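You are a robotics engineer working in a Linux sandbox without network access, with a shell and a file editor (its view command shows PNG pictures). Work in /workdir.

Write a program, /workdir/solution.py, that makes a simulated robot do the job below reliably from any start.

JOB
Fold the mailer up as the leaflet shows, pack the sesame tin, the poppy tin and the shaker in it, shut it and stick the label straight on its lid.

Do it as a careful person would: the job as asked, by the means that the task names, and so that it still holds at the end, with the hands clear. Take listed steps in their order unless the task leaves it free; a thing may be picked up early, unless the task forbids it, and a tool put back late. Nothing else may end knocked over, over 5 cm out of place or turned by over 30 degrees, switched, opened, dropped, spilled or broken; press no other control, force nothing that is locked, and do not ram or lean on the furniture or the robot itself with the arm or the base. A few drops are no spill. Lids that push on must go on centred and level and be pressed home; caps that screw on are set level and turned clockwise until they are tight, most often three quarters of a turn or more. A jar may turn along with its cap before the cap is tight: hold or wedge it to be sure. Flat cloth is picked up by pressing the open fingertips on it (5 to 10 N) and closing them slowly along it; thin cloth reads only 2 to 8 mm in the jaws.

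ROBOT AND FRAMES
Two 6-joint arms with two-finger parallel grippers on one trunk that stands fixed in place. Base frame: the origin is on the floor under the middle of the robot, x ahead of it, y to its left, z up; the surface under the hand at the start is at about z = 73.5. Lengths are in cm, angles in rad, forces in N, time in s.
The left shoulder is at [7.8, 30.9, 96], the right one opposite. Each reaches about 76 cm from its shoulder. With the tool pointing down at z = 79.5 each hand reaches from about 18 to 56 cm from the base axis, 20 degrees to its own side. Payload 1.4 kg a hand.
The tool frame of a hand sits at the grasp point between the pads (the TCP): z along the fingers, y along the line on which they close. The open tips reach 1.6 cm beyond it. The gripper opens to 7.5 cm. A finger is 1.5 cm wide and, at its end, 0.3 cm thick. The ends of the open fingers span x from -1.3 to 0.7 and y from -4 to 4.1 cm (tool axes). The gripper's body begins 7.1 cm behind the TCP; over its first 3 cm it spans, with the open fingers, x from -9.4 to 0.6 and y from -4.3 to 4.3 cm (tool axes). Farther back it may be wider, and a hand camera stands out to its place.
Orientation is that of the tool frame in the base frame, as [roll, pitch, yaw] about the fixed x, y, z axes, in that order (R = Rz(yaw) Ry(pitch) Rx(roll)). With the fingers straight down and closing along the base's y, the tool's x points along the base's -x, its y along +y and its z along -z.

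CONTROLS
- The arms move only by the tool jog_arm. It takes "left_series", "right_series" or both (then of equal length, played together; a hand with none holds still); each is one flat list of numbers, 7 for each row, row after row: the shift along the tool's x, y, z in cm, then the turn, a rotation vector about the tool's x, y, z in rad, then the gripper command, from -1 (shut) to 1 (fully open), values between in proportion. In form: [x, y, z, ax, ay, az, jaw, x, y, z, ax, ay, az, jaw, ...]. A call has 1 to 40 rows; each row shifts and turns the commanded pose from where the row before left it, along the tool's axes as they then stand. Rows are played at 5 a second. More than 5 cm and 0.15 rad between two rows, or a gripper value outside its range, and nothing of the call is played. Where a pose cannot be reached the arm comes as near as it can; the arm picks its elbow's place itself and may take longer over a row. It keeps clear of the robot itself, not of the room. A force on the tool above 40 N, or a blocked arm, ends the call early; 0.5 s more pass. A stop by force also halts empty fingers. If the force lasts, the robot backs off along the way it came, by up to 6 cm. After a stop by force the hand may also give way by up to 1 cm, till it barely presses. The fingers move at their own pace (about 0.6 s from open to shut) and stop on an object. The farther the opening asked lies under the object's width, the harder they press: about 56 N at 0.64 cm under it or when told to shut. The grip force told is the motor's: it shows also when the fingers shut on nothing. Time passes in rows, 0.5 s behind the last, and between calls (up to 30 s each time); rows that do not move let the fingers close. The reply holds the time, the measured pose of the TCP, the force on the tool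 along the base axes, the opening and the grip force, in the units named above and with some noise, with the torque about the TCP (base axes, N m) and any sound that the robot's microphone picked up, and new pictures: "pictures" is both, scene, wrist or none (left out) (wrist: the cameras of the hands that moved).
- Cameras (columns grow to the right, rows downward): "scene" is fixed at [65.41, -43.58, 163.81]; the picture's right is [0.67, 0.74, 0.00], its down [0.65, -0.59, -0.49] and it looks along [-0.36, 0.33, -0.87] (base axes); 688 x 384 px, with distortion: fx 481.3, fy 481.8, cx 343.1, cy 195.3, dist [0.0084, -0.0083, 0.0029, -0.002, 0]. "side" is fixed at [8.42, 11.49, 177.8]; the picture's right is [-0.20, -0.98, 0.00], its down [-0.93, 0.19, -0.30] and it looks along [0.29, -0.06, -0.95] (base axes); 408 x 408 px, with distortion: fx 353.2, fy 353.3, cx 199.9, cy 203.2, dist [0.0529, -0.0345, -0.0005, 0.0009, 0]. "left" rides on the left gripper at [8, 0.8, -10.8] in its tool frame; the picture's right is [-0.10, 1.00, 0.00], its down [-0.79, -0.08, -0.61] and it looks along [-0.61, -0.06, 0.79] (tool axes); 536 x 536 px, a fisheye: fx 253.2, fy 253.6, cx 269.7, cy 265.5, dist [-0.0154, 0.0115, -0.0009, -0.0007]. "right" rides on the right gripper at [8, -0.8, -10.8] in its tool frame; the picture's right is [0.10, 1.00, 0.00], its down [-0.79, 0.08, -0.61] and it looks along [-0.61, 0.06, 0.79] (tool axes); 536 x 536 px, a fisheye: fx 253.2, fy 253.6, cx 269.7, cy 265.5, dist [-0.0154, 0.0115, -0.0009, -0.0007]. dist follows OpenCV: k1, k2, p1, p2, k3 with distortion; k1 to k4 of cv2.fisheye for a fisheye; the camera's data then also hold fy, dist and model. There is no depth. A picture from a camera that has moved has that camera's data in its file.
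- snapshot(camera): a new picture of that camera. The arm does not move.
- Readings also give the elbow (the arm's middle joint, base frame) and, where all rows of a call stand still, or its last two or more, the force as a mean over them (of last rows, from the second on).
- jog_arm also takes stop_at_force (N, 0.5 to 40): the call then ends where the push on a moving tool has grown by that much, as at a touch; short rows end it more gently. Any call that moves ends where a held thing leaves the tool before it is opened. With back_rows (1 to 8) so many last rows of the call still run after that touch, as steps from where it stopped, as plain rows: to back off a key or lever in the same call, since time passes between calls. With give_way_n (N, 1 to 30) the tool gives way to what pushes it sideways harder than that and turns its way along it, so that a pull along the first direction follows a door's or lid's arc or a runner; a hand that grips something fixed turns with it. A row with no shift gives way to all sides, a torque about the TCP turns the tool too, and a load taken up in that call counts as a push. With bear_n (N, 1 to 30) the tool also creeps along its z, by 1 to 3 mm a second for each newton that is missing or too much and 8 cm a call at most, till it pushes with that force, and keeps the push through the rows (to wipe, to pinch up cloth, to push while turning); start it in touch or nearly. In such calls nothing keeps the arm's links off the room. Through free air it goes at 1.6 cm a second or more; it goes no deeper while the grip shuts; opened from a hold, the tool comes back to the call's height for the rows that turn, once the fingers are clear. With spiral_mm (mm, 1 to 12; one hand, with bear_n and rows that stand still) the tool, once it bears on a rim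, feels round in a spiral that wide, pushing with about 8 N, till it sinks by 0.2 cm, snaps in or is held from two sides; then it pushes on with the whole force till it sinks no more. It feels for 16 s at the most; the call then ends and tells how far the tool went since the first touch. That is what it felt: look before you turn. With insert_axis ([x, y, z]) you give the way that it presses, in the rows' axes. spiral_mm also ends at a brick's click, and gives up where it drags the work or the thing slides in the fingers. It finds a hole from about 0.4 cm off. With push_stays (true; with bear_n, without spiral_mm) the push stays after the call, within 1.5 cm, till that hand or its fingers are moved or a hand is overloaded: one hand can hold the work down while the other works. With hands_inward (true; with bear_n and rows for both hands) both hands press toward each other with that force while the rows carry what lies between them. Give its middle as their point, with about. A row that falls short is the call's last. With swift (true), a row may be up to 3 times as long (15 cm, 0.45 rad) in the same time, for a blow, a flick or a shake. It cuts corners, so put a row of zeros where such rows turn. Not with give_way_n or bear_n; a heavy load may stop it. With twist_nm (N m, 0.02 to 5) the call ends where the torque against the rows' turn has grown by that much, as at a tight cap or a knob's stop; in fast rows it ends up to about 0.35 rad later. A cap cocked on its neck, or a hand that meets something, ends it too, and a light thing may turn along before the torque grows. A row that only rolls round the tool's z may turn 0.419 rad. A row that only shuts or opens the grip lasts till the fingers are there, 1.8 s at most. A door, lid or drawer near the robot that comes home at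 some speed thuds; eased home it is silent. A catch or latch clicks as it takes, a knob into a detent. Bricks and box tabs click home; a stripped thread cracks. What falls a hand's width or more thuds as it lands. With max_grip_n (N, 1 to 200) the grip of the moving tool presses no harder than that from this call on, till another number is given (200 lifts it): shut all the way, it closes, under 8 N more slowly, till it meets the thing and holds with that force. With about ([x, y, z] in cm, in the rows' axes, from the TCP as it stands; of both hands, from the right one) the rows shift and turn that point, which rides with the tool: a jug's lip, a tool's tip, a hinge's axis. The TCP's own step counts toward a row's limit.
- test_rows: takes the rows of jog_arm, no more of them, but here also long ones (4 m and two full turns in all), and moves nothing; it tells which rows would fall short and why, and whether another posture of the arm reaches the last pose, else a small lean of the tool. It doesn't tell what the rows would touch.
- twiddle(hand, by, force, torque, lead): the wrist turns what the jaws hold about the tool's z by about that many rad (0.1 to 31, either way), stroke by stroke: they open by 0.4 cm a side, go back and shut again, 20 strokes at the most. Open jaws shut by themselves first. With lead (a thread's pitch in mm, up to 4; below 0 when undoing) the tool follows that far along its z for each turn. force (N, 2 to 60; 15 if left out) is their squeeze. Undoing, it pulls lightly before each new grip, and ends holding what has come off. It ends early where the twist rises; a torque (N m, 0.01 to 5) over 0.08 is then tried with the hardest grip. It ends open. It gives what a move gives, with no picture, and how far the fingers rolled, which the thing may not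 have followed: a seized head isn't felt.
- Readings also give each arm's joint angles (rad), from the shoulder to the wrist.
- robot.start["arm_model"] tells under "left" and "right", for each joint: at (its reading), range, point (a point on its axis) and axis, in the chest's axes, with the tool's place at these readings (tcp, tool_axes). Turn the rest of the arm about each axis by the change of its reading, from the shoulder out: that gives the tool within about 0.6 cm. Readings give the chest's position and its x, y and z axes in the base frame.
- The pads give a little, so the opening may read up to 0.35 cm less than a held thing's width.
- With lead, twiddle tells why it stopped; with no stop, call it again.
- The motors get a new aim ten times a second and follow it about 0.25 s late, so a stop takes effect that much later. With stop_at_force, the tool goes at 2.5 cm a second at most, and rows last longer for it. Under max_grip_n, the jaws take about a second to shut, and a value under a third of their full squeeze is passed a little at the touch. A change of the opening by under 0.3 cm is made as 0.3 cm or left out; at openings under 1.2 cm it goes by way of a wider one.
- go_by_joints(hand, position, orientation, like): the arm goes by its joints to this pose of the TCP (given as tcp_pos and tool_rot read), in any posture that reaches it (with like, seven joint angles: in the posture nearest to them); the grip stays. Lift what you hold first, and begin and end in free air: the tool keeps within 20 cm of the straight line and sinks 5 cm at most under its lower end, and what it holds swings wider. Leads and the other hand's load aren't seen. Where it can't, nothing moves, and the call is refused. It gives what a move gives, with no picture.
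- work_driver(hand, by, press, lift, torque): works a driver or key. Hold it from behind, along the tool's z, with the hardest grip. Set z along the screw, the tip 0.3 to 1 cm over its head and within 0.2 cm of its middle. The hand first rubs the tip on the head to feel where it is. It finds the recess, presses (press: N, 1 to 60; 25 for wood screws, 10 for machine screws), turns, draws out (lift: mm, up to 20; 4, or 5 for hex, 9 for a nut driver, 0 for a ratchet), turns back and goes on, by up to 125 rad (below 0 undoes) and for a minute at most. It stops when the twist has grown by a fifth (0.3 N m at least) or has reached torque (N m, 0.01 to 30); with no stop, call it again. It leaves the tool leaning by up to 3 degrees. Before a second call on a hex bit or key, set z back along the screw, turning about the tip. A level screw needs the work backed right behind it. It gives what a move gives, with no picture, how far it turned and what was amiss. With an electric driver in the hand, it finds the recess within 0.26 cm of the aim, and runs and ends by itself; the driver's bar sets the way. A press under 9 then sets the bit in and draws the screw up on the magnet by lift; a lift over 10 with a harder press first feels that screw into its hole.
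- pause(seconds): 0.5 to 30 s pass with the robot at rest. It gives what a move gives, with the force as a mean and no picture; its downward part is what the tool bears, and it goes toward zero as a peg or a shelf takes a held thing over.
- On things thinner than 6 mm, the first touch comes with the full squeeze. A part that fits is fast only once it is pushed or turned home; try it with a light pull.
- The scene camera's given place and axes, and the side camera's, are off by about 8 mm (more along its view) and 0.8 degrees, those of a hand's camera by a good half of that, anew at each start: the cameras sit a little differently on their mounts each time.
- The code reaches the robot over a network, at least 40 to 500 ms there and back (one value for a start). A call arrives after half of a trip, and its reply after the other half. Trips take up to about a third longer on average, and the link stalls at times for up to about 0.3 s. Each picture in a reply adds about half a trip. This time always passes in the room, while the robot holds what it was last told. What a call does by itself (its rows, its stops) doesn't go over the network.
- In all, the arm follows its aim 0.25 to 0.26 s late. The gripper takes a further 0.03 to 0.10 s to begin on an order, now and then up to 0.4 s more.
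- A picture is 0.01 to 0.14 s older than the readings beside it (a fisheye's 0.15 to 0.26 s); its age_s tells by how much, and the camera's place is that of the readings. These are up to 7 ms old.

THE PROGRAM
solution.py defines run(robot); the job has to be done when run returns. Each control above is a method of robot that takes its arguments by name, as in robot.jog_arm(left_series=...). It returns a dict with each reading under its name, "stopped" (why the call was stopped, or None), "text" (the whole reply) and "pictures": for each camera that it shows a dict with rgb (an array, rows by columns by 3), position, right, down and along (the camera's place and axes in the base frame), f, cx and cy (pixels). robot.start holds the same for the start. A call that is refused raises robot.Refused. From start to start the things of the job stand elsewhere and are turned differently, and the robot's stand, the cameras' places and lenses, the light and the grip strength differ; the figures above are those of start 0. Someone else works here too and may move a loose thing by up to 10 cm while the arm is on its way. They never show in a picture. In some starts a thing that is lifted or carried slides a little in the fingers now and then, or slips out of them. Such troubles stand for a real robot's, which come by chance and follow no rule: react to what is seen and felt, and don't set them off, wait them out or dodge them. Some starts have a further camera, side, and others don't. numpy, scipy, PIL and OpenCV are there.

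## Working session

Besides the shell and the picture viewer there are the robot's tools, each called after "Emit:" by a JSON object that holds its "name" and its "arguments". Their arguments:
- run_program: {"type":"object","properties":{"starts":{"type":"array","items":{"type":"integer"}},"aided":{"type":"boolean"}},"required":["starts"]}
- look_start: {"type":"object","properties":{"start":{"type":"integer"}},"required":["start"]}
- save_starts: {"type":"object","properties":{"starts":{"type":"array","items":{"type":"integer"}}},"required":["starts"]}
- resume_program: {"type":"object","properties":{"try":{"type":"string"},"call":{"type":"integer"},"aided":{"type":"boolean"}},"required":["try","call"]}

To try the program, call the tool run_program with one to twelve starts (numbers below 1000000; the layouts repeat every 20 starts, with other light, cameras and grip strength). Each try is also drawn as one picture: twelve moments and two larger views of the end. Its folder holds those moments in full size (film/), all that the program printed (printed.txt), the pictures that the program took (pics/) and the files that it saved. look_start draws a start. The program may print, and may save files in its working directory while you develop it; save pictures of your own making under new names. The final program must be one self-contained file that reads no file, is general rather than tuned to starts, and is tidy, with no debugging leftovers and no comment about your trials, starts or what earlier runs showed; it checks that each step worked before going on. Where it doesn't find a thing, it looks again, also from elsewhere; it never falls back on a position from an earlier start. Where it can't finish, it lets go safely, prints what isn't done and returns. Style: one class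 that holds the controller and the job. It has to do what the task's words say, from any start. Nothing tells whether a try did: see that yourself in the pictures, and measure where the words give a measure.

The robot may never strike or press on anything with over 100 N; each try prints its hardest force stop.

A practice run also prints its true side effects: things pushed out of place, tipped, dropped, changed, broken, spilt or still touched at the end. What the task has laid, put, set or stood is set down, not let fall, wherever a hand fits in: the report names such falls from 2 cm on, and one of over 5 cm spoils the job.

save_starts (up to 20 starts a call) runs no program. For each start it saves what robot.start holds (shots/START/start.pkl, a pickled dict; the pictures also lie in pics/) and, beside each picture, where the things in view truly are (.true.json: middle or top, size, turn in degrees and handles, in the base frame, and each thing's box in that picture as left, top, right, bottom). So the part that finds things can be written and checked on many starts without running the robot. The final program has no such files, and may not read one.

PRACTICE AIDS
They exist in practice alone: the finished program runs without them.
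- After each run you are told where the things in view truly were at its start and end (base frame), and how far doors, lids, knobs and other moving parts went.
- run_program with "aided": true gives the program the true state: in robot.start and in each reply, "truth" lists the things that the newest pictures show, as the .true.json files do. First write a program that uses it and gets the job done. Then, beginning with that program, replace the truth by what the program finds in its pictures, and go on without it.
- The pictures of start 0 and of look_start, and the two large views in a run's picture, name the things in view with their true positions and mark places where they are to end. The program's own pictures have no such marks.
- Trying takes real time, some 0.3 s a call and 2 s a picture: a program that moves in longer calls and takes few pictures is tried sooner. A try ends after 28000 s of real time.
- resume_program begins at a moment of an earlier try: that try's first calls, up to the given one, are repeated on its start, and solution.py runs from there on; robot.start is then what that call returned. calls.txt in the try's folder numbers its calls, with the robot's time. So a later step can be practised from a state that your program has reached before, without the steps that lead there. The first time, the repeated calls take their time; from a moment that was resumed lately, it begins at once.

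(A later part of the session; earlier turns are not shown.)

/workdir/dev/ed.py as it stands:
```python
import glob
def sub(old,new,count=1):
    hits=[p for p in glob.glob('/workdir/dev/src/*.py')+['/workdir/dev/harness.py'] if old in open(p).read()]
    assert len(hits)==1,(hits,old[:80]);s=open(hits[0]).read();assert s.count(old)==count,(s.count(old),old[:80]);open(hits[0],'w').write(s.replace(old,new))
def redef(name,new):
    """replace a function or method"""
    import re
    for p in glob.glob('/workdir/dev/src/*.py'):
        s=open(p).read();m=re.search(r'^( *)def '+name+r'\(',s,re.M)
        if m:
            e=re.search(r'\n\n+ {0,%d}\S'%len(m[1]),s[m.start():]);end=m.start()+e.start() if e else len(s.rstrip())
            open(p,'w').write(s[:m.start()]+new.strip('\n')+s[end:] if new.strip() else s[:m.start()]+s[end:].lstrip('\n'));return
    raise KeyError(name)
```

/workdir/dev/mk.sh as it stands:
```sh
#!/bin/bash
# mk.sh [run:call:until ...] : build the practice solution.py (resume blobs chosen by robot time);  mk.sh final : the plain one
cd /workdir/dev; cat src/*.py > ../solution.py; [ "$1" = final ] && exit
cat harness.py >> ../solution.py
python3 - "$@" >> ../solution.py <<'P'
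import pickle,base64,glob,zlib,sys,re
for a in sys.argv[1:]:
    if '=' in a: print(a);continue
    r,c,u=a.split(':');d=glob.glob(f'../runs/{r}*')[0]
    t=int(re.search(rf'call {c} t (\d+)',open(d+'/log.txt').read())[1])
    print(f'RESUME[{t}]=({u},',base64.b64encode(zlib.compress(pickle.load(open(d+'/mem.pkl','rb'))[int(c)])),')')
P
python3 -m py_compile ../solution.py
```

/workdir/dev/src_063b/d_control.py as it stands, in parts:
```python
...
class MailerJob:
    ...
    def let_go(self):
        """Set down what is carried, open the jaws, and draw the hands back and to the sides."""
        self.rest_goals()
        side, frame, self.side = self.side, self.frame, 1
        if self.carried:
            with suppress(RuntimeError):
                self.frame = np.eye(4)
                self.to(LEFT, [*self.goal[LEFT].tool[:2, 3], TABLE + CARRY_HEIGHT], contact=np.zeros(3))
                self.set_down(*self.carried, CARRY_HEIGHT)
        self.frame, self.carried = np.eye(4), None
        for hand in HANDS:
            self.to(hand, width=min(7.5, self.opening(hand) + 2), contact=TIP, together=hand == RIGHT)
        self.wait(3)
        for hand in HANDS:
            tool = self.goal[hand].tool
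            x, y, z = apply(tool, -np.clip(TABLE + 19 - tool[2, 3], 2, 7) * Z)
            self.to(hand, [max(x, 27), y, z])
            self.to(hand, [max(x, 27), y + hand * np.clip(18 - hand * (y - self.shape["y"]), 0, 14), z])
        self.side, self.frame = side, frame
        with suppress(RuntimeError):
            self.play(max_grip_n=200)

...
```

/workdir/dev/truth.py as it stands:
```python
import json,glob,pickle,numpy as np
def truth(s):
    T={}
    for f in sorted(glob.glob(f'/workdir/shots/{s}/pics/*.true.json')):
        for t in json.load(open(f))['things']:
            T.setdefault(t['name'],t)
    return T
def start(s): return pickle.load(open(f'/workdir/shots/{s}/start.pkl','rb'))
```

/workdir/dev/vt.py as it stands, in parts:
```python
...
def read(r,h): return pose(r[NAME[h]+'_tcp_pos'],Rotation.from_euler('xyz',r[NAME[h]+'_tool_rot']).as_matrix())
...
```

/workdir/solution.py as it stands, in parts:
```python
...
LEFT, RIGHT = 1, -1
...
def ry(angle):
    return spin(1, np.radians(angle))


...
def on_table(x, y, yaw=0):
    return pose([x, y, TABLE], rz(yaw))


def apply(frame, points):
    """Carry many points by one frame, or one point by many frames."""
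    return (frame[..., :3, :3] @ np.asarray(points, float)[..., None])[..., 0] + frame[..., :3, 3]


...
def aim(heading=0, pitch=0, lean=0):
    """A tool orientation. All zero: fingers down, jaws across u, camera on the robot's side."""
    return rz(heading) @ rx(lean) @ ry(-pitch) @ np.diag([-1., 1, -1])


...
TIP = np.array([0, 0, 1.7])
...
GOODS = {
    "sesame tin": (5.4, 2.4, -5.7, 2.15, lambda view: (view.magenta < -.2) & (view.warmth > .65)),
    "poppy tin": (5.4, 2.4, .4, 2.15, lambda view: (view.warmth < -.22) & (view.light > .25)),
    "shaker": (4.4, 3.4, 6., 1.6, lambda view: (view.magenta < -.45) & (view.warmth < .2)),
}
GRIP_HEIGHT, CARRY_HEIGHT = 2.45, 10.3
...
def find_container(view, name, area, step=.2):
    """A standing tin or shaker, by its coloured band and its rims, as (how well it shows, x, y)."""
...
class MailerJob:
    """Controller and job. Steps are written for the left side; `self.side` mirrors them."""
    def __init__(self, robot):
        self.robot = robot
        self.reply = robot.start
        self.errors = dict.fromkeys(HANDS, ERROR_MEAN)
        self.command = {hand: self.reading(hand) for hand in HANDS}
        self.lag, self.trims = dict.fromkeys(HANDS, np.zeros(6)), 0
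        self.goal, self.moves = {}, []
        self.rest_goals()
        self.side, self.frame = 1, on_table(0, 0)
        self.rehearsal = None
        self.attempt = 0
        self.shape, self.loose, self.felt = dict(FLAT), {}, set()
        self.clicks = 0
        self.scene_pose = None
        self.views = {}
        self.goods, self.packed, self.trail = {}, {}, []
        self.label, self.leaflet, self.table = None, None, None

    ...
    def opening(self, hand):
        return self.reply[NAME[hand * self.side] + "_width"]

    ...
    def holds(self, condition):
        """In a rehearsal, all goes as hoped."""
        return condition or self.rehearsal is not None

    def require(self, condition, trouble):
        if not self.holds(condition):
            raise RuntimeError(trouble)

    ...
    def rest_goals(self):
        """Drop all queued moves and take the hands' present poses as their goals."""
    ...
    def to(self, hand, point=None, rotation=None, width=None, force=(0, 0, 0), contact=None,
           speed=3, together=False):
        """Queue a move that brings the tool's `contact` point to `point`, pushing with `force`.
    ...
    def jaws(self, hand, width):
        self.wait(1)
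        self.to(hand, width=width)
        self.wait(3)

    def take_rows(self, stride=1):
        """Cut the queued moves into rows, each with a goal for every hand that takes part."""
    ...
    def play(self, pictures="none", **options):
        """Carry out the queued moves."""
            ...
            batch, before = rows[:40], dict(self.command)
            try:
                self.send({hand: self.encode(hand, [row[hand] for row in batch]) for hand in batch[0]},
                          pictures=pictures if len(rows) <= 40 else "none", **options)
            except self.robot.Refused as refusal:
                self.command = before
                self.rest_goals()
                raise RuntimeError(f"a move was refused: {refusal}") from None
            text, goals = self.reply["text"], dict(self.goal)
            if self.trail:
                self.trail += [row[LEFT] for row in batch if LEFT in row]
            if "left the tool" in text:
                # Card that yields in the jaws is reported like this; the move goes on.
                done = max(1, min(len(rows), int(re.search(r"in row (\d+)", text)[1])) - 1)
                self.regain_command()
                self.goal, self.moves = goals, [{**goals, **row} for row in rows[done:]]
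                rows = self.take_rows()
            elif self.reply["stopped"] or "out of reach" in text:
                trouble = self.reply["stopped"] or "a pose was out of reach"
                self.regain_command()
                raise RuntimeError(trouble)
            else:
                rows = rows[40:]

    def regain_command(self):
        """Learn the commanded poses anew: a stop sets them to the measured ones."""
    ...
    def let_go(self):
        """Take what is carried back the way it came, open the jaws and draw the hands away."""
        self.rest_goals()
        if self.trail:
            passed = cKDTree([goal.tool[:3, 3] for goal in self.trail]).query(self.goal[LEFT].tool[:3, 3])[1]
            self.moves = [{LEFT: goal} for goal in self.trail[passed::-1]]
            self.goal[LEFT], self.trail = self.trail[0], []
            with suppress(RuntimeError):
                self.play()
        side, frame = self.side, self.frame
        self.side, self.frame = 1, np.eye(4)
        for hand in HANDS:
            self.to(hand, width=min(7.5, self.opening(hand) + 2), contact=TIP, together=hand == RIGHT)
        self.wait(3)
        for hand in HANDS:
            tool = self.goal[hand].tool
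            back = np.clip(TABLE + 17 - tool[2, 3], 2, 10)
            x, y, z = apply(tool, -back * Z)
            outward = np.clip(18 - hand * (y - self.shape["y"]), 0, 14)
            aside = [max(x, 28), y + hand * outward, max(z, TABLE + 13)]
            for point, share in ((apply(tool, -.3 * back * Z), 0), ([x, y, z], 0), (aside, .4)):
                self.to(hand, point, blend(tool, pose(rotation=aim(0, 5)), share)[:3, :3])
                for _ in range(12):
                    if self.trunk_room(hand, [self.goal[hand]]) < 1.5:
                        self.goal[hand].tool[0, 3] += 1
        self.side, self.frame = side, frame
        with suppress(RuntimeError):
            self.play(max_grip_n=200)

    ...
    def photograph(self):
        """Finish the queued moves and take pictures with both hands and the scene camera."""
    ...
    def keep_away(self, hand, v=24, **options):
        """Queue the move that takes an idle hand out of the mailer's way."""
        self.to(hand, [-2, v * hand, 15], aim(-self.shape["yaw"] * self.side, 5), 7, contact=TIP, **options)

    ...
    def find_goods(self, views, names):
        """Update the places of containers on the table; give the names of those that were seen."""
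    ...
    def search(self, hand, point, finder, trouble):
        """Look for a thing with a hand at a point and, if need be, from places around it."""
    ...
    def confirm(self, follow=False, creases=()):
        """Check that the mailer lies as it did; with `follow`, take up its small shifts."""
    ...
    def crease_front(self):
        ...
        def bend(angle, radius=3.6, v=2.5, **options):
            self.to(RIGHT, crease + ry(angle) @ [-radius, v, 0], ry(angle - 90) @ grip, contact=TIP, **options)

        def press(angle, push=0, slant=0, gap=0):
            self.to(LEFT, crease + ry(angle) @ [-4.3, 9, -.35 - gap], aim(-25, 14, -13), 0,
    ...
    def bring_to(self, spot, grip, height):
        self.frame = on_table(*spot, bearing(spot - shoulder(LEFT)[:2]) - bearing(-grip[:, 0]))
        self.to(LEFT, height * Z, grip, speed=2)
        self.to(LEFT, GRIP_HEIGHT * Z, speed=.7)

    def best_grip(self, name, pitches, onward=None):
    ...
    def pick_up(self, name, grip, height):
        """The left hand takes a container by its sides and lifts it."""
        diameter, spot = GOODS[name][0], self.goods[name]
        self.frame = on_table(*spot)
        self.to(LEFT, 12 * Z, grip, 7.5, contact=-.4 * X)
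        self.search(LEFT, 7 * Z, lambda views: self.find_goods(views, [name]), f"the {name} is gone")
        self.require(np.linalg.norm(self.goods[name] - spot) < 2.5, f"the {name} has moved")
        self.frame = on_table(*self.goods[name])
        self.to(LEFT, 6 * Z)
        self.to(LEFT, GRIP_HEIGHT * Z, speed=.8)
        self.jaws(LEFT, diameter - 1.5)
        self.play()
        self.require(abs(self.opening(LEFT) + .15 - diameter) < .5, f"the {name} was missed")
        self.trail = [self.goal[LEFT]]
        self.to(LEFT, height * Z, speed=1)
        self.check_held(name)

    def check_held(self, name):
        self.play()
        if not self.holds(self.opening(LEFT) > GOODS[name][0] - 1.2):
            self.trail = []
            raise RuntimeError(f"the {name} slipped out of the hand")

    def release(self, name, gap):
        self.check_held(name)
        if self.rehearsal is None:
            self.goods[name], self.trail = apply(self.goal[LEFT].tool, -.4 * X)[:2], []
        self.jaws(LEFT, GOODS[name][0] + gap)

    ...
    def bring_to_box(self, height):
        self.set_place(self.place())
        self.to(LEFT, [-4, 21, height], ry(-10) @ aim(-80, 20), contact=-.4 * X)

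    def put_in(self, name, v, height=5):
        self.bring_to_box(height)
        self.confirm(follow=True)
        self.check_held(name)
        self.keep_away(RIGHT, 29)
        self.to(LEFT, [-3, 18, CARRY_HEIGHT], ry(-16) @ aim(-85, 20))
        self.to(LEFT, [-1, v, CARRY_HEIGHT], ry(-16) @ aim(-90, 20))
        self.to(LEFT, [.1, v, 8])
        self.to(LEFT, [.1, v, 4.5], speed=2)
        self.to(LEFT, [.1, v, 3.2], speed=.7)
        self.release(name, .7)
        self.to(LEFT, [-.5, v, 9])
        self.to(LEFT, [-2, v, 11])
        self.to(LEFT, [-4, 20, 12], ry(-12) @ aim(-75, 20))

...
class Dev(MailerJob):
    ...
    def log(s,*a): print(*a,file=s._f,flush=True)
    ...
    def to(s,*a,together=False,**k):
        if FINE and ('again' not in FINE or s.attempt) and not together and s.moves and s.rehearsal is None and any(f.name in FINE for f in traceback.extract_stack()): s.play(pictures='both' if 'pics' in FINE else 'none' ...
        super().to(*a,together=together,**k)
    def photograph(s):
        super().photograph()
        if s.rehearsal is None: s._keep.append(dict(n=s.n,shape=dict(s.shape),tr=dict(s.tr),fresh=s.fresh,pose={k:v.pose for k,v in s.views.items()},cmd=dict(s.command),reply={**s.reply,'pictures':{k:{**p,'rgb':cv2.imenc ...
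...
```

```bash
cd /workdir/dev; cat > p.py <<'EOF'
from ed import *
sub('''        self.to(LEFT, GRIP_HEIGHT * Z, speed=.7)
''','''        self.to(LEFT, (GRIP_HEIGHT + .8) * Z, speed=.7)
        self.to(LEFT, GRIP_HEIGHT * Z, speed=.25)
''')
sub('''        self.to(LEFT, [.1, v, 3.2], speed=.7)
''','''        self.to(LEFT, [.1, v, 3.2], speed=.35)
''')
EOF
python3 p.py; grep "^== 1[12] " ../runs/088_start123/log.txt; C=$(grep "^== 11 " ../runs/088_start123/log.txt | sed -E 's/.*call ([0-9]+).*/\1/'); ./mk.sh 088_start123:$C:12; cat > drop.py <<'EOF'

_done=set()
def _drop(s,name,which):
    if s.rehearsal is None and name==which and name not in _done:
        _done.add(name);w=s.goal[LEFT].width;s.jaws(LEFT,GOODS[name][0]+1);s.jaws(LEFT,w);s.play();s.log('  DROPPED',name)
def put_in(self, name, v, height=5):
        self.bring_to_box(height)
        _drop(self,name,'sesame tin')
        self.confirm(follow=True)
        self.check_held(name)
        self.keep_away(RIGHT, 29)
        self.to(LEFT, [-3, 18, CARRY_HEIGHT], ry(-16) @ aim(-85, 20))
        _drop(self,name,'shaker')
        self.to(LEFT, [-1, v, CARRY_HEIGHT], ry(-16) @ aim(-90, 20))
        _drop(self,name,'poppy tin')
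        self.to(LEFT, [.1, v, 8])
        self.to(LEFT, [.1, v, 4.5], speed=2)
        self.to(LEFT, [.1, v, 3.2], speed=.35)
        self.release(name, .7)
        self.to(LEFT, [-.5, v, 9])
        self.to(LEFT, [-2, v, 11])
        self.to(LEFT, [-4, 20, 12], ry(-12) @ aim(-75, 20))
Dev.put_in=put_in
EOF
cat drop.py >> ../solution.py; python3 -m py_compile ../solution.py; echo $C
```

```text
== 11 pack the tins and the shaker call 94 t 471 700
== 12 crease the wings call 115 t 560 821
94
```

Emit:
{"name": "resume_program", "arguments": {"try": "088_start123", "call": 94, "aided": true}}

```text
start 123: the program ran to its end; ended at 678 s after 52 calls; force stops 0; side effects: none; picture: runs/089_start123/film.png
truly, at the start (base frame, cm): mailer middle [28.7, -6.7, 73.6], turned -89.0 degrees; sesame tin middle [53.0, 17.8, 74.7], turned 170.0 degrees; mailer inside top [29.1, -6.7, 73.8], turned -89.0 degrees; poppy tin middle [34.6, 28.9, 74.7], turned 106.0 degrees; shaker middle [47.1, 31.3, 75.2], turned 161.0 degrees; label middle [49.4, -38.8, 81.0], turned -71.0 degrees; mailer right outer wall middle [29.0, -20.5, 73.6], turned to 0.0 degrees (shut 90.0, open 0.0); mailer right back ear middle [37.4, -19.5, 73.6], turned to 0.0 degrees (shut 90.0, open 0.0); mailer back wall middle [37.3, -6.6, 73.6], turned to -0.0 degrees (shut 90.0, open 0.0); mailer right wall top middle [29.1, -23.7, 73.6], turned to 0.0 degrees (shut 90.0, open 0.0); mailer right front ear middle [20.6, -19.9, 73.6], turned to -0.0 degrees (shut 90.0, open 0.0); mailer right inner wall middle [29.1, -26.9, 73.6], turned to 0.0 degrees (shut 90.0, open 0.0); mailer front wall middle [20.2, -6.9, 73.6], turned to -0.0 degrees (shut 90.0, open 0.0); mailer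 left inner wall middle [28.3, 13.4, 73.6], turned to 0.0 degrees (shut 90.0, open 0.0); mailer right lid wing middle [46.0, -18.2, 73.6], turned to 0.0 degrees (shut 90.0, open 0.0); mailer left wall top middle [28.4, 10.3, 73.6], turned to 0.0 degrees (shut 90.0, open 0.0)
truly, at the end (base frame, cm): mailer middle [41.4, 7.7, 73.6], turned -91.0 degrees; sesame tin middle [42.7, 2.2, 75.0], turned 12.0 degrees; mailer inside top [41.8, 7.7, 73.8], turned -91.0 degrees; poppy tin middle [40.6, 8.0, 75.0], turned 18.0 degrees; shaker middle [43.3, 49.6, 75.2], turned -174.0 degrees; label middle [49.4, -38.8, 81.0], turned -71.0 degrees; mailer right lid wing middle [47.0, -4.2, 85.0], turned to 0.6 degrees (shut 90.0, open 0.0); mailer left lid wing middle [47.4, 19.5, 85.0], turned to 0.3 degrees (shut 90.0, open 0.0); mailer right wall top middle [41.3, -2.8, 79.5], turned to 82.4 degrees (shut 90.0, open 0.0); mailer left wall top middle [41.6, 18.2, 79.5], turned to 82.4 degrees (shut 90.0, open 0.0); mailer right front ear middle [38.1, -2.7, 76.4], turned to 89.5 degrees (shut 90.0, open 0.0); mailer right outer wall middle [41.3, -3.1, 76.6], turned to 89.6 degrees (shut 90.0, open 0.0); mailer left front ear middle [38.4, 18.3, 76.4], turned to 89.5 degrees (shut 90.0, open 0.0); mailer left outer wall middle [41.6, 18.6, 76.6], turned to 89.6 degrees (shut 90.0, open 0.0); mailer right inner wall middle [41.3, -2.4, 76.7], turned to 96.8 degrees (shut 90.0, open 0.0); mailer left inner wall middle [41.6, 17.9, 76.7], turned to 96.8 degrees (shut 90.0, open 0.0)
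truly, parts that move: mailer right outer wall turns from 90 (shut) to 0 (open) degrees: 0 at the start, 0 to 90 on the way, 89.6 at the end; mailer right back ear turns from 90 (shut) to 0 (open) degrees: 0 at the start, 0 to 91.6 on the way, 89.5 at the end; mailer back wall turns from 90 (shut) to 0 (open) degrees: -0 at the start, -0 to 90.8 on the way, 89.4 at the end; mailer right wall top turns from 90 (shut) to 0 (open) degrees: 0 at the start, 0 to 84.5 on the way, 82.4 at the end; mailer right front ear turns from 90 (shut) to 0 (open) degrees: -0 at the start, -51.6 to 172.1 on the way, 89.5 at the end; mailer right inner wall turns from 90 (shut) to 0 (open) degrees: 0 at the start, 0 to 111.7 on the way, 96.8 at the end; mailer front wall turns from 90 (shut) to 0 (open) degrees: -0 at the start, -0 to 155.7 on the way, 89.4 at the end; mailer left inner wall turns from 90 (shut) to 0 (open) degrees: 0 at the start, 0 to 111.1 on the way, 96.8 at the end
While trying to pack the sesame tin: the sesame tin slipped out of the hand
While trying to pack the poppy tin: the poppy tin slipped out of the hand
While trying to pack the poppy tin: the poppy tin is gone
While trying to pack the poppy tin: the poppy tin is gone
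While trying to pack the poppy tin: the poppy tin is gone
While trying to pack the poppy tin: the poppy tin is gone
While trying to pack the poppy tin: the poppy tin is gone
```

```bash
cd /workdir/dev; ./sh.py 089:123 | cut -c1-200
```

```text
#### 089_start123
== 11 pack the tins and the shaker call 94 t 471 0 | P[42 7.9 -1.5]
95 search poppys=(43.9,77.5,75.2,0)
96 pick_up sesame=(53.1,49.9,74.7,0)
97 check_held lw5.2 sesame=(53.3,50,79.4,0)
98 _drop sesame=(37.7,29.3,74.7,0)
DROPPED sesame tin
99 confirm | S350 .77 [.4 -.1 .1]
FAIL pack the sesame tin the sesame tin slipped out of the hand
100 let_go
101 act re[-.1 -.2 -.5] | S350 .97 [.2 .1 -.4] | P[41.9 7.9 -1.4]
102 search re[-.1 -.2 -.5]
103 pick_up
104 check_held lw5.2 sesame=(37.8,29.1,79.4,0)
105 check_held lw5.2 sesame=(53.2,49.3,74.7,1)
106 act re[-.1 -.2 -.7] sesame=(53.2,49.4,74.7,0) | S345 .96 [.2 .1 -.2]
107 search re[-.1 -.2 -.7]
108 pick_up
109 check_held lw5.2 sesame=(53.2,49.6,79.3,0)
110 confirm re[-.1 -.2 -.7] sesame=(38.1,29.2,79.6,10) | S363 .83 [.3 .1 .1]
111 check_held lw5.2 sesame=(42.4,2.3,75.7,17)
112 act M=(41.4,7.7,-1,0) sesame=(42.7,2.2,75,0)
113 act | S346 .95 [.1 .1 -.7] | P[41.5 7.8 -1.7]
114 search
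115 pick_up
116 check_held lw5.2 poppyt=(32.9,49.7,76.9,0)
117 confirm poppyt=(38.4,29.3,76.8,10) | S362 .85 [.3 .1 0]
118 _drop poppyt=(40,8.5,75,0)
DROPPED poppy tin
119 check_held le[.4 0 2.1]w3.9 poppyt=(40.7,8.1,75,0)
FAIL pack the poppy tin the poppy tin slipped out of the hand
120 let_go
121 act | S369 .96 [.3 .2 -.3] | P[41.7 7.9 -1.3]
122 search
123 search le[-.1 .5 .1]
124 search
FAIL pack the poppy tin the poppy tin is gone
125 let_go
126 act | S339 .94 [.2 .1 -.6] | P[41.6 7.8 -1.6]
127 search
128 search
129 search
FAIL pack the poppy tin the poppy tin is gone
130 let_go
131 act | S354 .95 [.2 .1 -.6] | P[41.6 7.8 -1.6]
132 search
133 search
134 search
FAIL pack the poppy tin the poppy tin is gone
135 let_go
136 act | S336 .94 [.1 .1 -.7] | P[41.5 7.8 -1.7]
137 search
138 search
139 search
FAIL pack the poppy tin the poppy tin is gone
140 let_go
141 act | S339 .94 [.2 .1 -.6] | P[41.6 7.8 -1.6]
142 search
143 search
144 search le[-.5 .2 -.1]
FAIL pack the poppy tin the poppy tin is gone
145 let_go
146 act le[-.2 .1 -.5] | S349 .97 [.1 .1 -.6]
== GAVE UP could not pack the poppy tin
```

```bash
cd /workdir/dev; cat > p.py <<'EOF'
from ed import *
sub('''        self.goods, self.packed, self.trail = {}, {}, []
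''','''        self.goods, self.packed = {}, {}
        self.carried, self.trail = None, []
''')
sub('''            text, goals = self.reply["text"], dict(self.goal)
            if self.trail:
                self.trail += [row[LEFT] for row in batch if LEFT in row]
            if "left the tool" in text:
                # Card that yields in the jaws is reported like this; the move goes on.
                done = max(1, min(len(rows), int(re.search(r"in row (\\d+)", text)[1])) - 1)
                self.regain_command()
                self.goal, self.moves = goals, [{**goals, **row} for row in rows[done:]]
                rows = self.take_rows()
            elif self.reply["stopped"] or "out of reach" in text:
                trouble = self.reply["stopped"] or "a pose was out of reach"
                self.regain_command()
                raise RuntimeError(trouble)
            else:
                rows = rows[40:]
''','''            text, goals = self.reply["text"], dict(self.goal)
            trouble = self.reply["stopped"] or ("a pose was out of reach" if "out of reach" in text else None)
            if trouble:
                self.regain_command()
            if self.carried:
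                self.trail += [row[LEFT] for row in batch if LEFT in row]
                self.check_carried()
            if "left the tool" in text:
                # Card that yields in the jaws is reported like this; the move goes on.
                done = max(1, min(len(rows), int(re.search(r"in row (\\d+)", text)[1])) - 1)
                self.goal, self.moves = goals, [{**goals, **row} for row in rows[done:]]
                rows = self.take_rows()
            else:
                self.require(not trouble, trouble)
                rows = rows[40:]
''')
sub('''        if self.trail:
            passed = cKDTree''','''        if self.carried:
            passed = cKDTree''')
sub('''            self.goal[LEFT], self.trail = self.trail[0], []
''','''            self.goal[LEFT], self.carried = self.trail[0], None
''')
sub('''        self.trail = [self.goal[LEFT]]
        self.to(LEFT, height * Z, speed=1)
        self.check_held(name)

    def check_held(self, name):
        self.play()
        if not self.holds(self.opening(LEFT) > GOODS[name][0] - 1.2):
            self.trail = []
            raise RuntimeError(f"the {name} slipped out of the hand")

    def release(self, name, gap):
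        self.check_held(name)
        if self.rehearsal is None:
            self.goods[name], self.trail = apply(self.goal[LEFT].tool, -.4 * X)[:2], []
''','''        self.carried, self.trail = name, [self.goal[LEFT]]
        self.to(LEFT, height * Z, speed=1)
        self.play()

    def check_carried(self):
        """If the carried container has slipped out, see where it lies and end the action."""
        name = self.carried
        if self.opening(LEFT) < GOODS[name][0] - 1.2:
            self.rest_goals()
            self.goods[name], self.carried = self.goal[LEFT].tool[:2, 3], None
            self.frame = on_table(*self.goods[name])
            self.to(LEFT, 11 * Z, contact=np.zeros(3))
            self.jaws(LEFT, 7)
            self.photograph()
            self.find_goods([self.views[LEFT]], [name])
            raise RuntimeError(f"the {name} slipped out of the hand")

    def release(self, name, gap):
        self.play()
        if self.rehearsal is None:
            self.goods[name], self.carried = apply(self.goal[LEFT].tool, -.4 * X)[:2], None
''')
sub('''        self.confirm(follow=True)
        self.check_held(name)
''','''        self.confirm(follow=True)
''')
EOF
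python3 p.py; grep -n "check_held\|\.trail\|\.carried" src/*.py; sed -i '/self.check_held(name)/d; s/s.play();s.log(.  DROPPED.,name)/s.log("  DROPPED",name);s.play()/' drop.py; cat >> drop.py <<'EOF'
def _fg(s,views,names):
    r=MailerJob.find_goods(s,views,names)
    if len(names)==1: s.log('  GOODS',*[np.round(find_container(views[0],n,(16,82,-30,64)),2).tolist() for n in GOODS])
    return r
Dev.find_goods=_fg
EOF
./mk.sh 088_start123:94:12; cat drop.py >> ../solution.py; python3 -m py_compile ../solution.py
```

```text
src/d_control.py:30:        self.carried, self.trail = None, []
src/d_control.py:195:            if self.carried:
src/d_control.py:196:                self.trail += [row[LEFT] for row in batch if LEFT in row]
src/d_control.py:231:        if self.carried:
src/d_control.py:232:            passed = cKDTree([goal.tool[:3, 3] for goal in self.trail]).query(self.goal[LEFT].tool[:3, 3])[1]
src/d_control.py:233:            self.moves = [{LEFT: goal} for goal in self.trail[passed::-1]]
src/d_control.py:234:            self.goal[LEFT], self.carried = self.trail[0], None
src/e_job.py:551:        self.carried, self.trail = name, [self.goal[LEFT]]
src/e_job.py:557:        name = self.carried
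src/e_job.py:560:            self.goods[name], self.carried = self.goal[LEFT].tool[:2, 3], None
src/e_job.py:571:            self.goods[name], self.carried = apply(self.goal[LEFT].tool, -.4 * X)[:2], None
```

Emit:
{"name": "resume_program", "arguments": {"try": "088_start123", "call": 94, "aided": true}}

```text
start 123: the program ran to its end; ended at 719 s after 60 calls; force stops 0; side effects: none; picture: runs/090_start123/film.png
truly, at the start (base frame, cm): mailer middle [28.7, -6.7, 73.6], turned -89.0 degrees; sesame tin middle [53.0, 17.8, 74.7], turned 170.0 degrees; mailer inside top [29.1, -6.7, 73.8], turned -89.0 degrees; poppy tin middle [34.6, 28.9, 74.7], turned 106.0 degrees; shaker middle [47.1, 31.3, 75.2], turned 161.0 degrees; label middle [49.4, -38.8, 81.0], turned -71.0 degrees; mailer right outer wall middle [29.0, -20.5, 73.6], turned to 0.0 degrees (shut 90.0, open 0.0); mailer right back ear middle [37.4, -19.5, 73.6], turned to 0.0 degrees (shut 90.0, open 0.0); mailer back wall middle [37.3, -6.6, 73.6], turned to -0.0 degrees (shut 90.0, open 0.0); mailer right wall top middle [29.1, -23.7, 73.6], turned to 0.0 degrees (shut 90.0, open 0.0); mailer right front ear middle [20.6, -19.9, 73.6], turned to -0.0 degrees (shut 90.0, open 0.0); mailer right inner wall middle [29.1, -26.9, 73.6], turned to 0.0 degrees (shut 90.0, open 0.0); mailer front wall middle [20.2, -6.9, 73.6], turned to -0.0 degrees (shut 90.0, open 0.0); mailer left inner wall middle [28.3, 13.4, 73.6], turned to 0.0 degrees (shut 90.0, open 0.0); mailer right lid wing middle [46.0, -18.2, 73.6], turned to 0.0 degrees (shut 90.0, open 0.0); mailer left wall top middle [28.4, 10.3, 73.6], turned to 0.0 degrees (shut 90.0, open 0.0)
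truly, at the end (base frame, cm): mailer middle [41.5, 7.8, 73.6], turned -90.0 degrees; sesame tin middle [42.8, 2.4, 75.0], turned 13.0 degrees; mailer inside top [41.9, 7.8, 73.8], turned -90.0 degrees; poppy tin middle [39.7, 8.3, 75.0], turned 18.0 degrees; shaker middle [42.3, 27.9, 75.7], turned 98.0 degrees; label middle [49.4, -38.8, 81.0], turned -71.0 degrees; mailer right lid wing middle [47.2, -4.1, 85.0], turned to 0.6 degrees (shut 90.0, open 0.0); mailer left lid wing middle [47.4, 19.5, 85.0], turned to 0.3 degrees (shut 90.0, open 0.0); mailer right wall top middle [41.4, -2.8, 79.5], turned to 82.4 degrees (shut 90.0, open 0.0); mailer left wall top middle [41.6, 18.3, 79.5], turned to 82.4 degrees (shut 90.0, open 0.0); mailer right outer wall middle [41.4, -3.1, 76.6], turned to 89.6 degrees (shut 90.0, open 0.0); mailer right inner wall middle [41.4, -2.4, 76.7], turned to 96.8 degrees (shut 90.0, open 0.0); mailer left outer wall middle [41.6, 18.6, 76.6], turned to 89.6 degrees (shut 90.0, open 0.0); mailer left inner wall middle [41.6, 17.9, 76.7], turned to 96.8 degrees (shut 90.0, open 0.0); mailer lid middle [47.3, 7.7, 84.9], turned to -0.4 degrees (shut 90.0, open 0.0); mailer tuck flap middle [47.4, 7.7, 93.0], turned to 0.1 degrees (shut 90.0, open 0.0)
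truly, parts that move: mailer right outer wall turns from 90 (shut) to 0 (open) degrees: 0 at the start, 0 to 89.6 on the way, 89.6 at the end; mailer right back ear turns from 90 (shut) to 0 (open) degrees: 0 at the start, 0 to 89.5 on the way, 89.5 at the end; mailer back wall turns from 90 (shut) to 0 (open) degrees: -0 at the start, -0 to 89.4 on the way, 89.4 at the end; mailer right wall top turns from 90 (shut) to 0 (open) degrees: 0 at the start, 0 to 82.4 on the way, 82.4 at the end; mailer right front ear turns from 90 (shut) to 0 (open) degrees: -0 at the start, -0 to -0 on the way, -0 at the end; mailer right inner wall turns from 90 (shut) to 0 (open) degrees: 0 at the start, 0 to 96.8 on the way, 96.8 at the end; mailer front wall turns from 90 (shut) to 0 (open) degrees: -0 at the start, -0 to 90.3 on the way, 89.4 at the end; mailer left inner wall turns from 90 (shut) to 0 (open) degrees: 0 at the start, 0 to 96.8 on the way, 96.8 at the end
While trying to pack the sesame tin: the sesame tin slipped out of the hand
While trying to pack the poppy tin: the poppy tin slipped out of the hand
While trying to pack the shaker: the shaker slipped out of the hand
While trying to pack the shaker: the shaker is gone
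While trying to pack the shaker: the shaker is gone
While trying to pack the shaker: the shaker is gone
While trying to pack the shaker: the shaker is gone
While trying to pack the shaker: the shaker is gone
```

```bash
cd /workdir/dev; ./sh.py 090:123 | cut -c1-200 | sed 's/ re\[[^]]*\]//'
```

```text
#### 090_start123
== 11 pack the tins and the shaker call 94 t 471 0 | P[42 7.9 -1.5]
95 search poppys=(43.9,77.5,75.2,0)
GOODS [1.04, 54.0, 49.8] [.0, 54.0, 49.8] [.0, 43.6, 49.8]
96 pick_up sesame=(53.2,49.8,74.7,0)
97 pick_up sesame=(53.3,50,79.4,0)
DROPPED sesame tin
98 _drop sesame=(38.9,29.2,74.7,0)
99 check_carried le[.2 -.2 .5]
GOODS [1.09, 39.2, 29.0] [.0, 39.2, 29.0] [.0, 38.8, 29.8]
FAIL pack the sesame tin the sesame tin slipped out of the hand
100 let_go
101 act | S345 .95 [.1 .1 -.4] | P[41.8 7.9 -1.4]
102 search
GOODS [1.1, 39.2, 29.4] [.0, 39.2, 29.4] [.81, 44.0, 50.4]
103 pick_up
104 pick_up sesame=(39,29.4,79.3,0)
105 release sesame=(53.2,49.4,74.8,0)
106 act | S344 .97 [.2 .1 -.4]
107 search
GOODS [1.07, 54.0, 49.8] [.0, 54.0, 49.8] [.0, 43.6, 50.0]
108 pick_up sesame=(53.2,49.6,74.7,0)
109 pick_up sesame=(53.2,49.7,79.5,0)
110 confirm sesame=(38.2,29.4,79.9,10) | S361 .81 [.3 0 .2]
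111 release sesame=(42.4,2.4,75.9,16)
112 act M=(41.5,7.8,0,0) sesame=(42.8,2.4,75,0)
113 act | S359 .93 [.1 .1 -1.3] | P[41.6 7.9 -1.3]
114 search
GOODS [.0, 33.2, 49.4] [.94, 33.2, 49.4] [.63, 43.2, 49.6]
115 pick_up poppyt=(32.8,49.2,74.7,0)
116 pick_up poppyt=(32.9,49.4,76.9,0)
117 confirm poppyt=(38.2,29,77,10) | S366 .86 [.2 0 -.7]
DROPPED poppy tin
118 _drop poppyt=(39.7,8.3,75,0)
119 check_carried
GOODS [1.21, 43.0, 1.8] [1.2, 39.6, 7.8] [.0, 39.6, 8.6]
FAIL pack the poppy tin the poppy tin slipped out of the hand
120 let_go
121 act | S351 .94 [.3 .1 -1] | P[41.8 7.9 -1]
122 search
GOODS [.0, 44.4, 50.0] [.0, 44.4, 50.0] [.88, 43.4, 49.6]
123 pick_up shaker=(43.3,49.8,75.2,0)
124 pick_up shaker=(43.4,49.8,77.4,0)
125 confirm shaker=(38,28.9,77.4,10) | S338 .82 [.3 0 -.5]
DROPPED shaker
126 _drop shaker=(42.3,27.9,75.7,90)
127 check_carried
GOODS [.92, 42.8, 2.0] [.0, 42.8, 2.0] [.37, 42.6, 27.6]
FAIL pack the shaker the shaker slipped out of the hand
128 let_go
129 act | S359 .95 [.2 .1 -1]
GOODS [.91, 43.2, 2.0] [.0, 43.2, 2.0] [.2, 46.0, 28.0] | P[41.7 7.9 -1]
130 search
GOODS [1.01, 43.2, 1.6] [.0, 43.2, 1.6] [.31, 48.0, 29.0]
131 search
GOODS [.95, 43.0, 2.2] [.0, 43.0, 2.2] [.19, 46.8, 26.8]
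132 search
GOODS [1.02, 43.2, 1.8] [.0, 43.2, 1.8] [.27, 46.2, 29.6]
FAIL pack the shaker the shaker is gone
133 let_go
134 act | S364 .95 [.2 .1 -1]
GOODS [.92, 43.2, 2.0] [.0, 43.2, 2.0] [.18, 46.0, 28.0] | P[41.7 7.9 -1]
135 search
GOODS [1.0, 43.4, 1.6] [.0, 43.4, 1.6] [.31, 48.0, 29.0]
136 search
GOODS [.93, 43.0, 2.2] [.0, 43.0, 2.2] [.21, 46.8, 26.8]
137 search
GOODS [1.02, 43.0, 1.8] [.0, 43.0, 1.8] [.25, 46.0, 29.6]
FAIL pack the shaker the shaker is gone
138 let_go
139 act | S355 .95 [.2 .2 -1]
GOODS [.93, 43.0, 2.0] [.0, 43.0, 2.0] [.19, 45.8, 28.2] | P[41.7 8 -1]
140 search
GOODS [.99, 43.2, 1.6] [.0, 43.2, 1.6] [.3, 48.0, 29.0]
141 search
GOODS [.93, 43.0, 2.2] [.0, 43.0, 2.2] [.18, 46.8, 26.8]
142 search
GOODS [1.04, 43.2, 1.8] [.0, 43.2, 1.8] [.26, 46.2, 29.6]
FAIL pack the shaker the shaker is gone
143 let_go
144 act | S352 .96 [.3 .1 -1.1]
GOODS [.91, 43.2, 2.0] [.0, 43.2, 2.0] [.17, 46.0, 28.0] | P[41.8 7.9 -1.1]
145 search
GOODS [1.0, 43.2, 1.6] [.0, 43.2, 1.6] [.31, 47.8, 29.4]
146 search
GOODS [.94, 42.8, 2.2] [.0, 42.8, 2.2] [.21, 47.0, 26.8]
147 search
GOODS [1.03, 43.0, 1.8] [.0, 43.0, 1.8] [.26, 46.2, 29.6]
FAIL pack the shaker the shaker is gone
148 let_go
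149 act | S351 .95 [.3 .1 -1.1]
GOODS [.9, 43.2, 2.0] [.0, 43.2, 2.0] [.19, 46.0, 28.0] | P[41.8 7.9 -1.1]
150 search
GOODS [.99, 43.2, 1.6] [.0, 43.2, 1.6] [.32, 47.8, 29.2]
151 search
GOODS [.95, 43.0, 2.2] [.0, 43.0, 2.2] [.18, 47.0, 26.8]
152 search
GOODS [1.05, 43.2, 1.8] [.0, 43.2, 1.8] [.27, 46.2, 29.6]
FAIL pack the shaker the shaker is gone
153 let_go
154 act | S355 .94 [.2 .1 -1]
GOODS [.91, 43.2, 2.0] [.0, 43.2, 2.0] [.0, 42.2, 3.6]
== GAVE UP could not pack the shaker
```

```bash
cd /workdir/dev; cat > p.py <<'EOF'
from ed import *
sub('''            self.jaws(LEFT, 7)
            self.photograph()
            self.find_goods([self.views[LEFT]], [name])
            raise RuntimeError(f"the {name} slipped out of the hand")
''','''            self.jaws(LEFT, 7)
            self.look_for(name)
            raise RuntimeError(f"the {name} slipped out of the hand")

    def look_for(self, name):
        """See where a container has come to stand that the left hand no longer holds."""
        self.photograph()
        if self.rehearsal is None:
            self.find_goods([self.views[LEFT]], [name])
''')
sub('''        self.to(LEFT, [-2, v, 11])
''','''        self.to(LEFT, [-2, v, 11])
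        self.look_for(name)
''')
sub('''            self.to(RIGHT, crease + ry(angle) @ [-radius, v, 0], ry(angle - 90) @ grip, contact=TIP, **options)
''','''            self.to(RIGHT, crease + ry(angle) @ [-radius, v, 0], ry(angle - 90) @ grip,
                    contact=TIP, **options)
''')
EOF
python3 p.py; ./mk.sh final; python3 /tmp/chk.py | head -4; (OMP_NUM_THREADS=1 LIM=0.25 timeout 500 python3 dry2.py 1 9 2>&1 | cut -c1-120 | tail -36); ./mk.sh final; cp -r src src_091; tail -5 ../solution.py; grep -n "open(\|pickle\|truth" ../solution.py
```

```text
unused def __init__
2138 lines; longest [108, 109, 109, 109, 110, 110, 110, 110] 0
0 32 -3 [0.15, 0.98, 1.05, 0.5, 0.62, 0.47, 0.46, 0.93, 0.49]
0 32 3 [0.2, 0.9, 0.92, 0.57, 0.64, 0.54, 0.52, 0.8, 0.5]
multiprocessing.pool.RemoteTraceback: 
"""
Traceback (most recent call last):
  File "/workdir/dev/dry2.py", line 47, in one
    d.rows=[];d.card=[];d.notes=[];step();d.play()
                                   ~~~~^^
  File "<string>", line 1169, in repeat
  File "<string>", line 1029, in look
  File "<string>", line 1177, in guarded
  File "/workdir/dev/dry2.py", line 40, in <lambda>
    s.photograph=lambda:(s.play(),setattr(s,'views',{h:SimpleNamespace() for h in HANDS}))
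                         ~~~~~~^^
  File "<string>", line 799, in play
  File "/workdir/dev/dry2.py", line 23, in require
    if 'spot' in t: assert c
       ^^^^^^^^^^^
TypeError: argument of type 'NoneType' is not iterable
"""

The above exception was the direct cause of the following exception:

Traceback (most recent call last):
  File "/workdir/dev/dry2.py", line 57, in <module>
    A=[int(x) for x in sys.argv[1:]] or range(20);Pool(2).starmap(one,[(n,len(A)<3) for n in A],1)
                                                  ~~~~~~~~~~~~~~~^^^^^^^^^^^^^^^^^^^^^^^^^^^^^^^^^
TypeError: argument of type 'NoneType' is not iterable
            print(f"Stopped: {trouble}. Not done: {', '.join(what for what, _ in steps)}.")


def run(robot):
    MailerJob(robot).run()
```

```bash
cd /workdir; wc -l solution.py; python -c "import ast;ast.parse(open('solution.py').read());print('ok')"; grep -n "open(\|truth\|pickle\|imwrite\|\.save" solution.py | head; grep -n "^class \|^def run" solution.py
```

```text
2137 solution.py
ok
606:class MailerJob:
2136:def run(robot):
```

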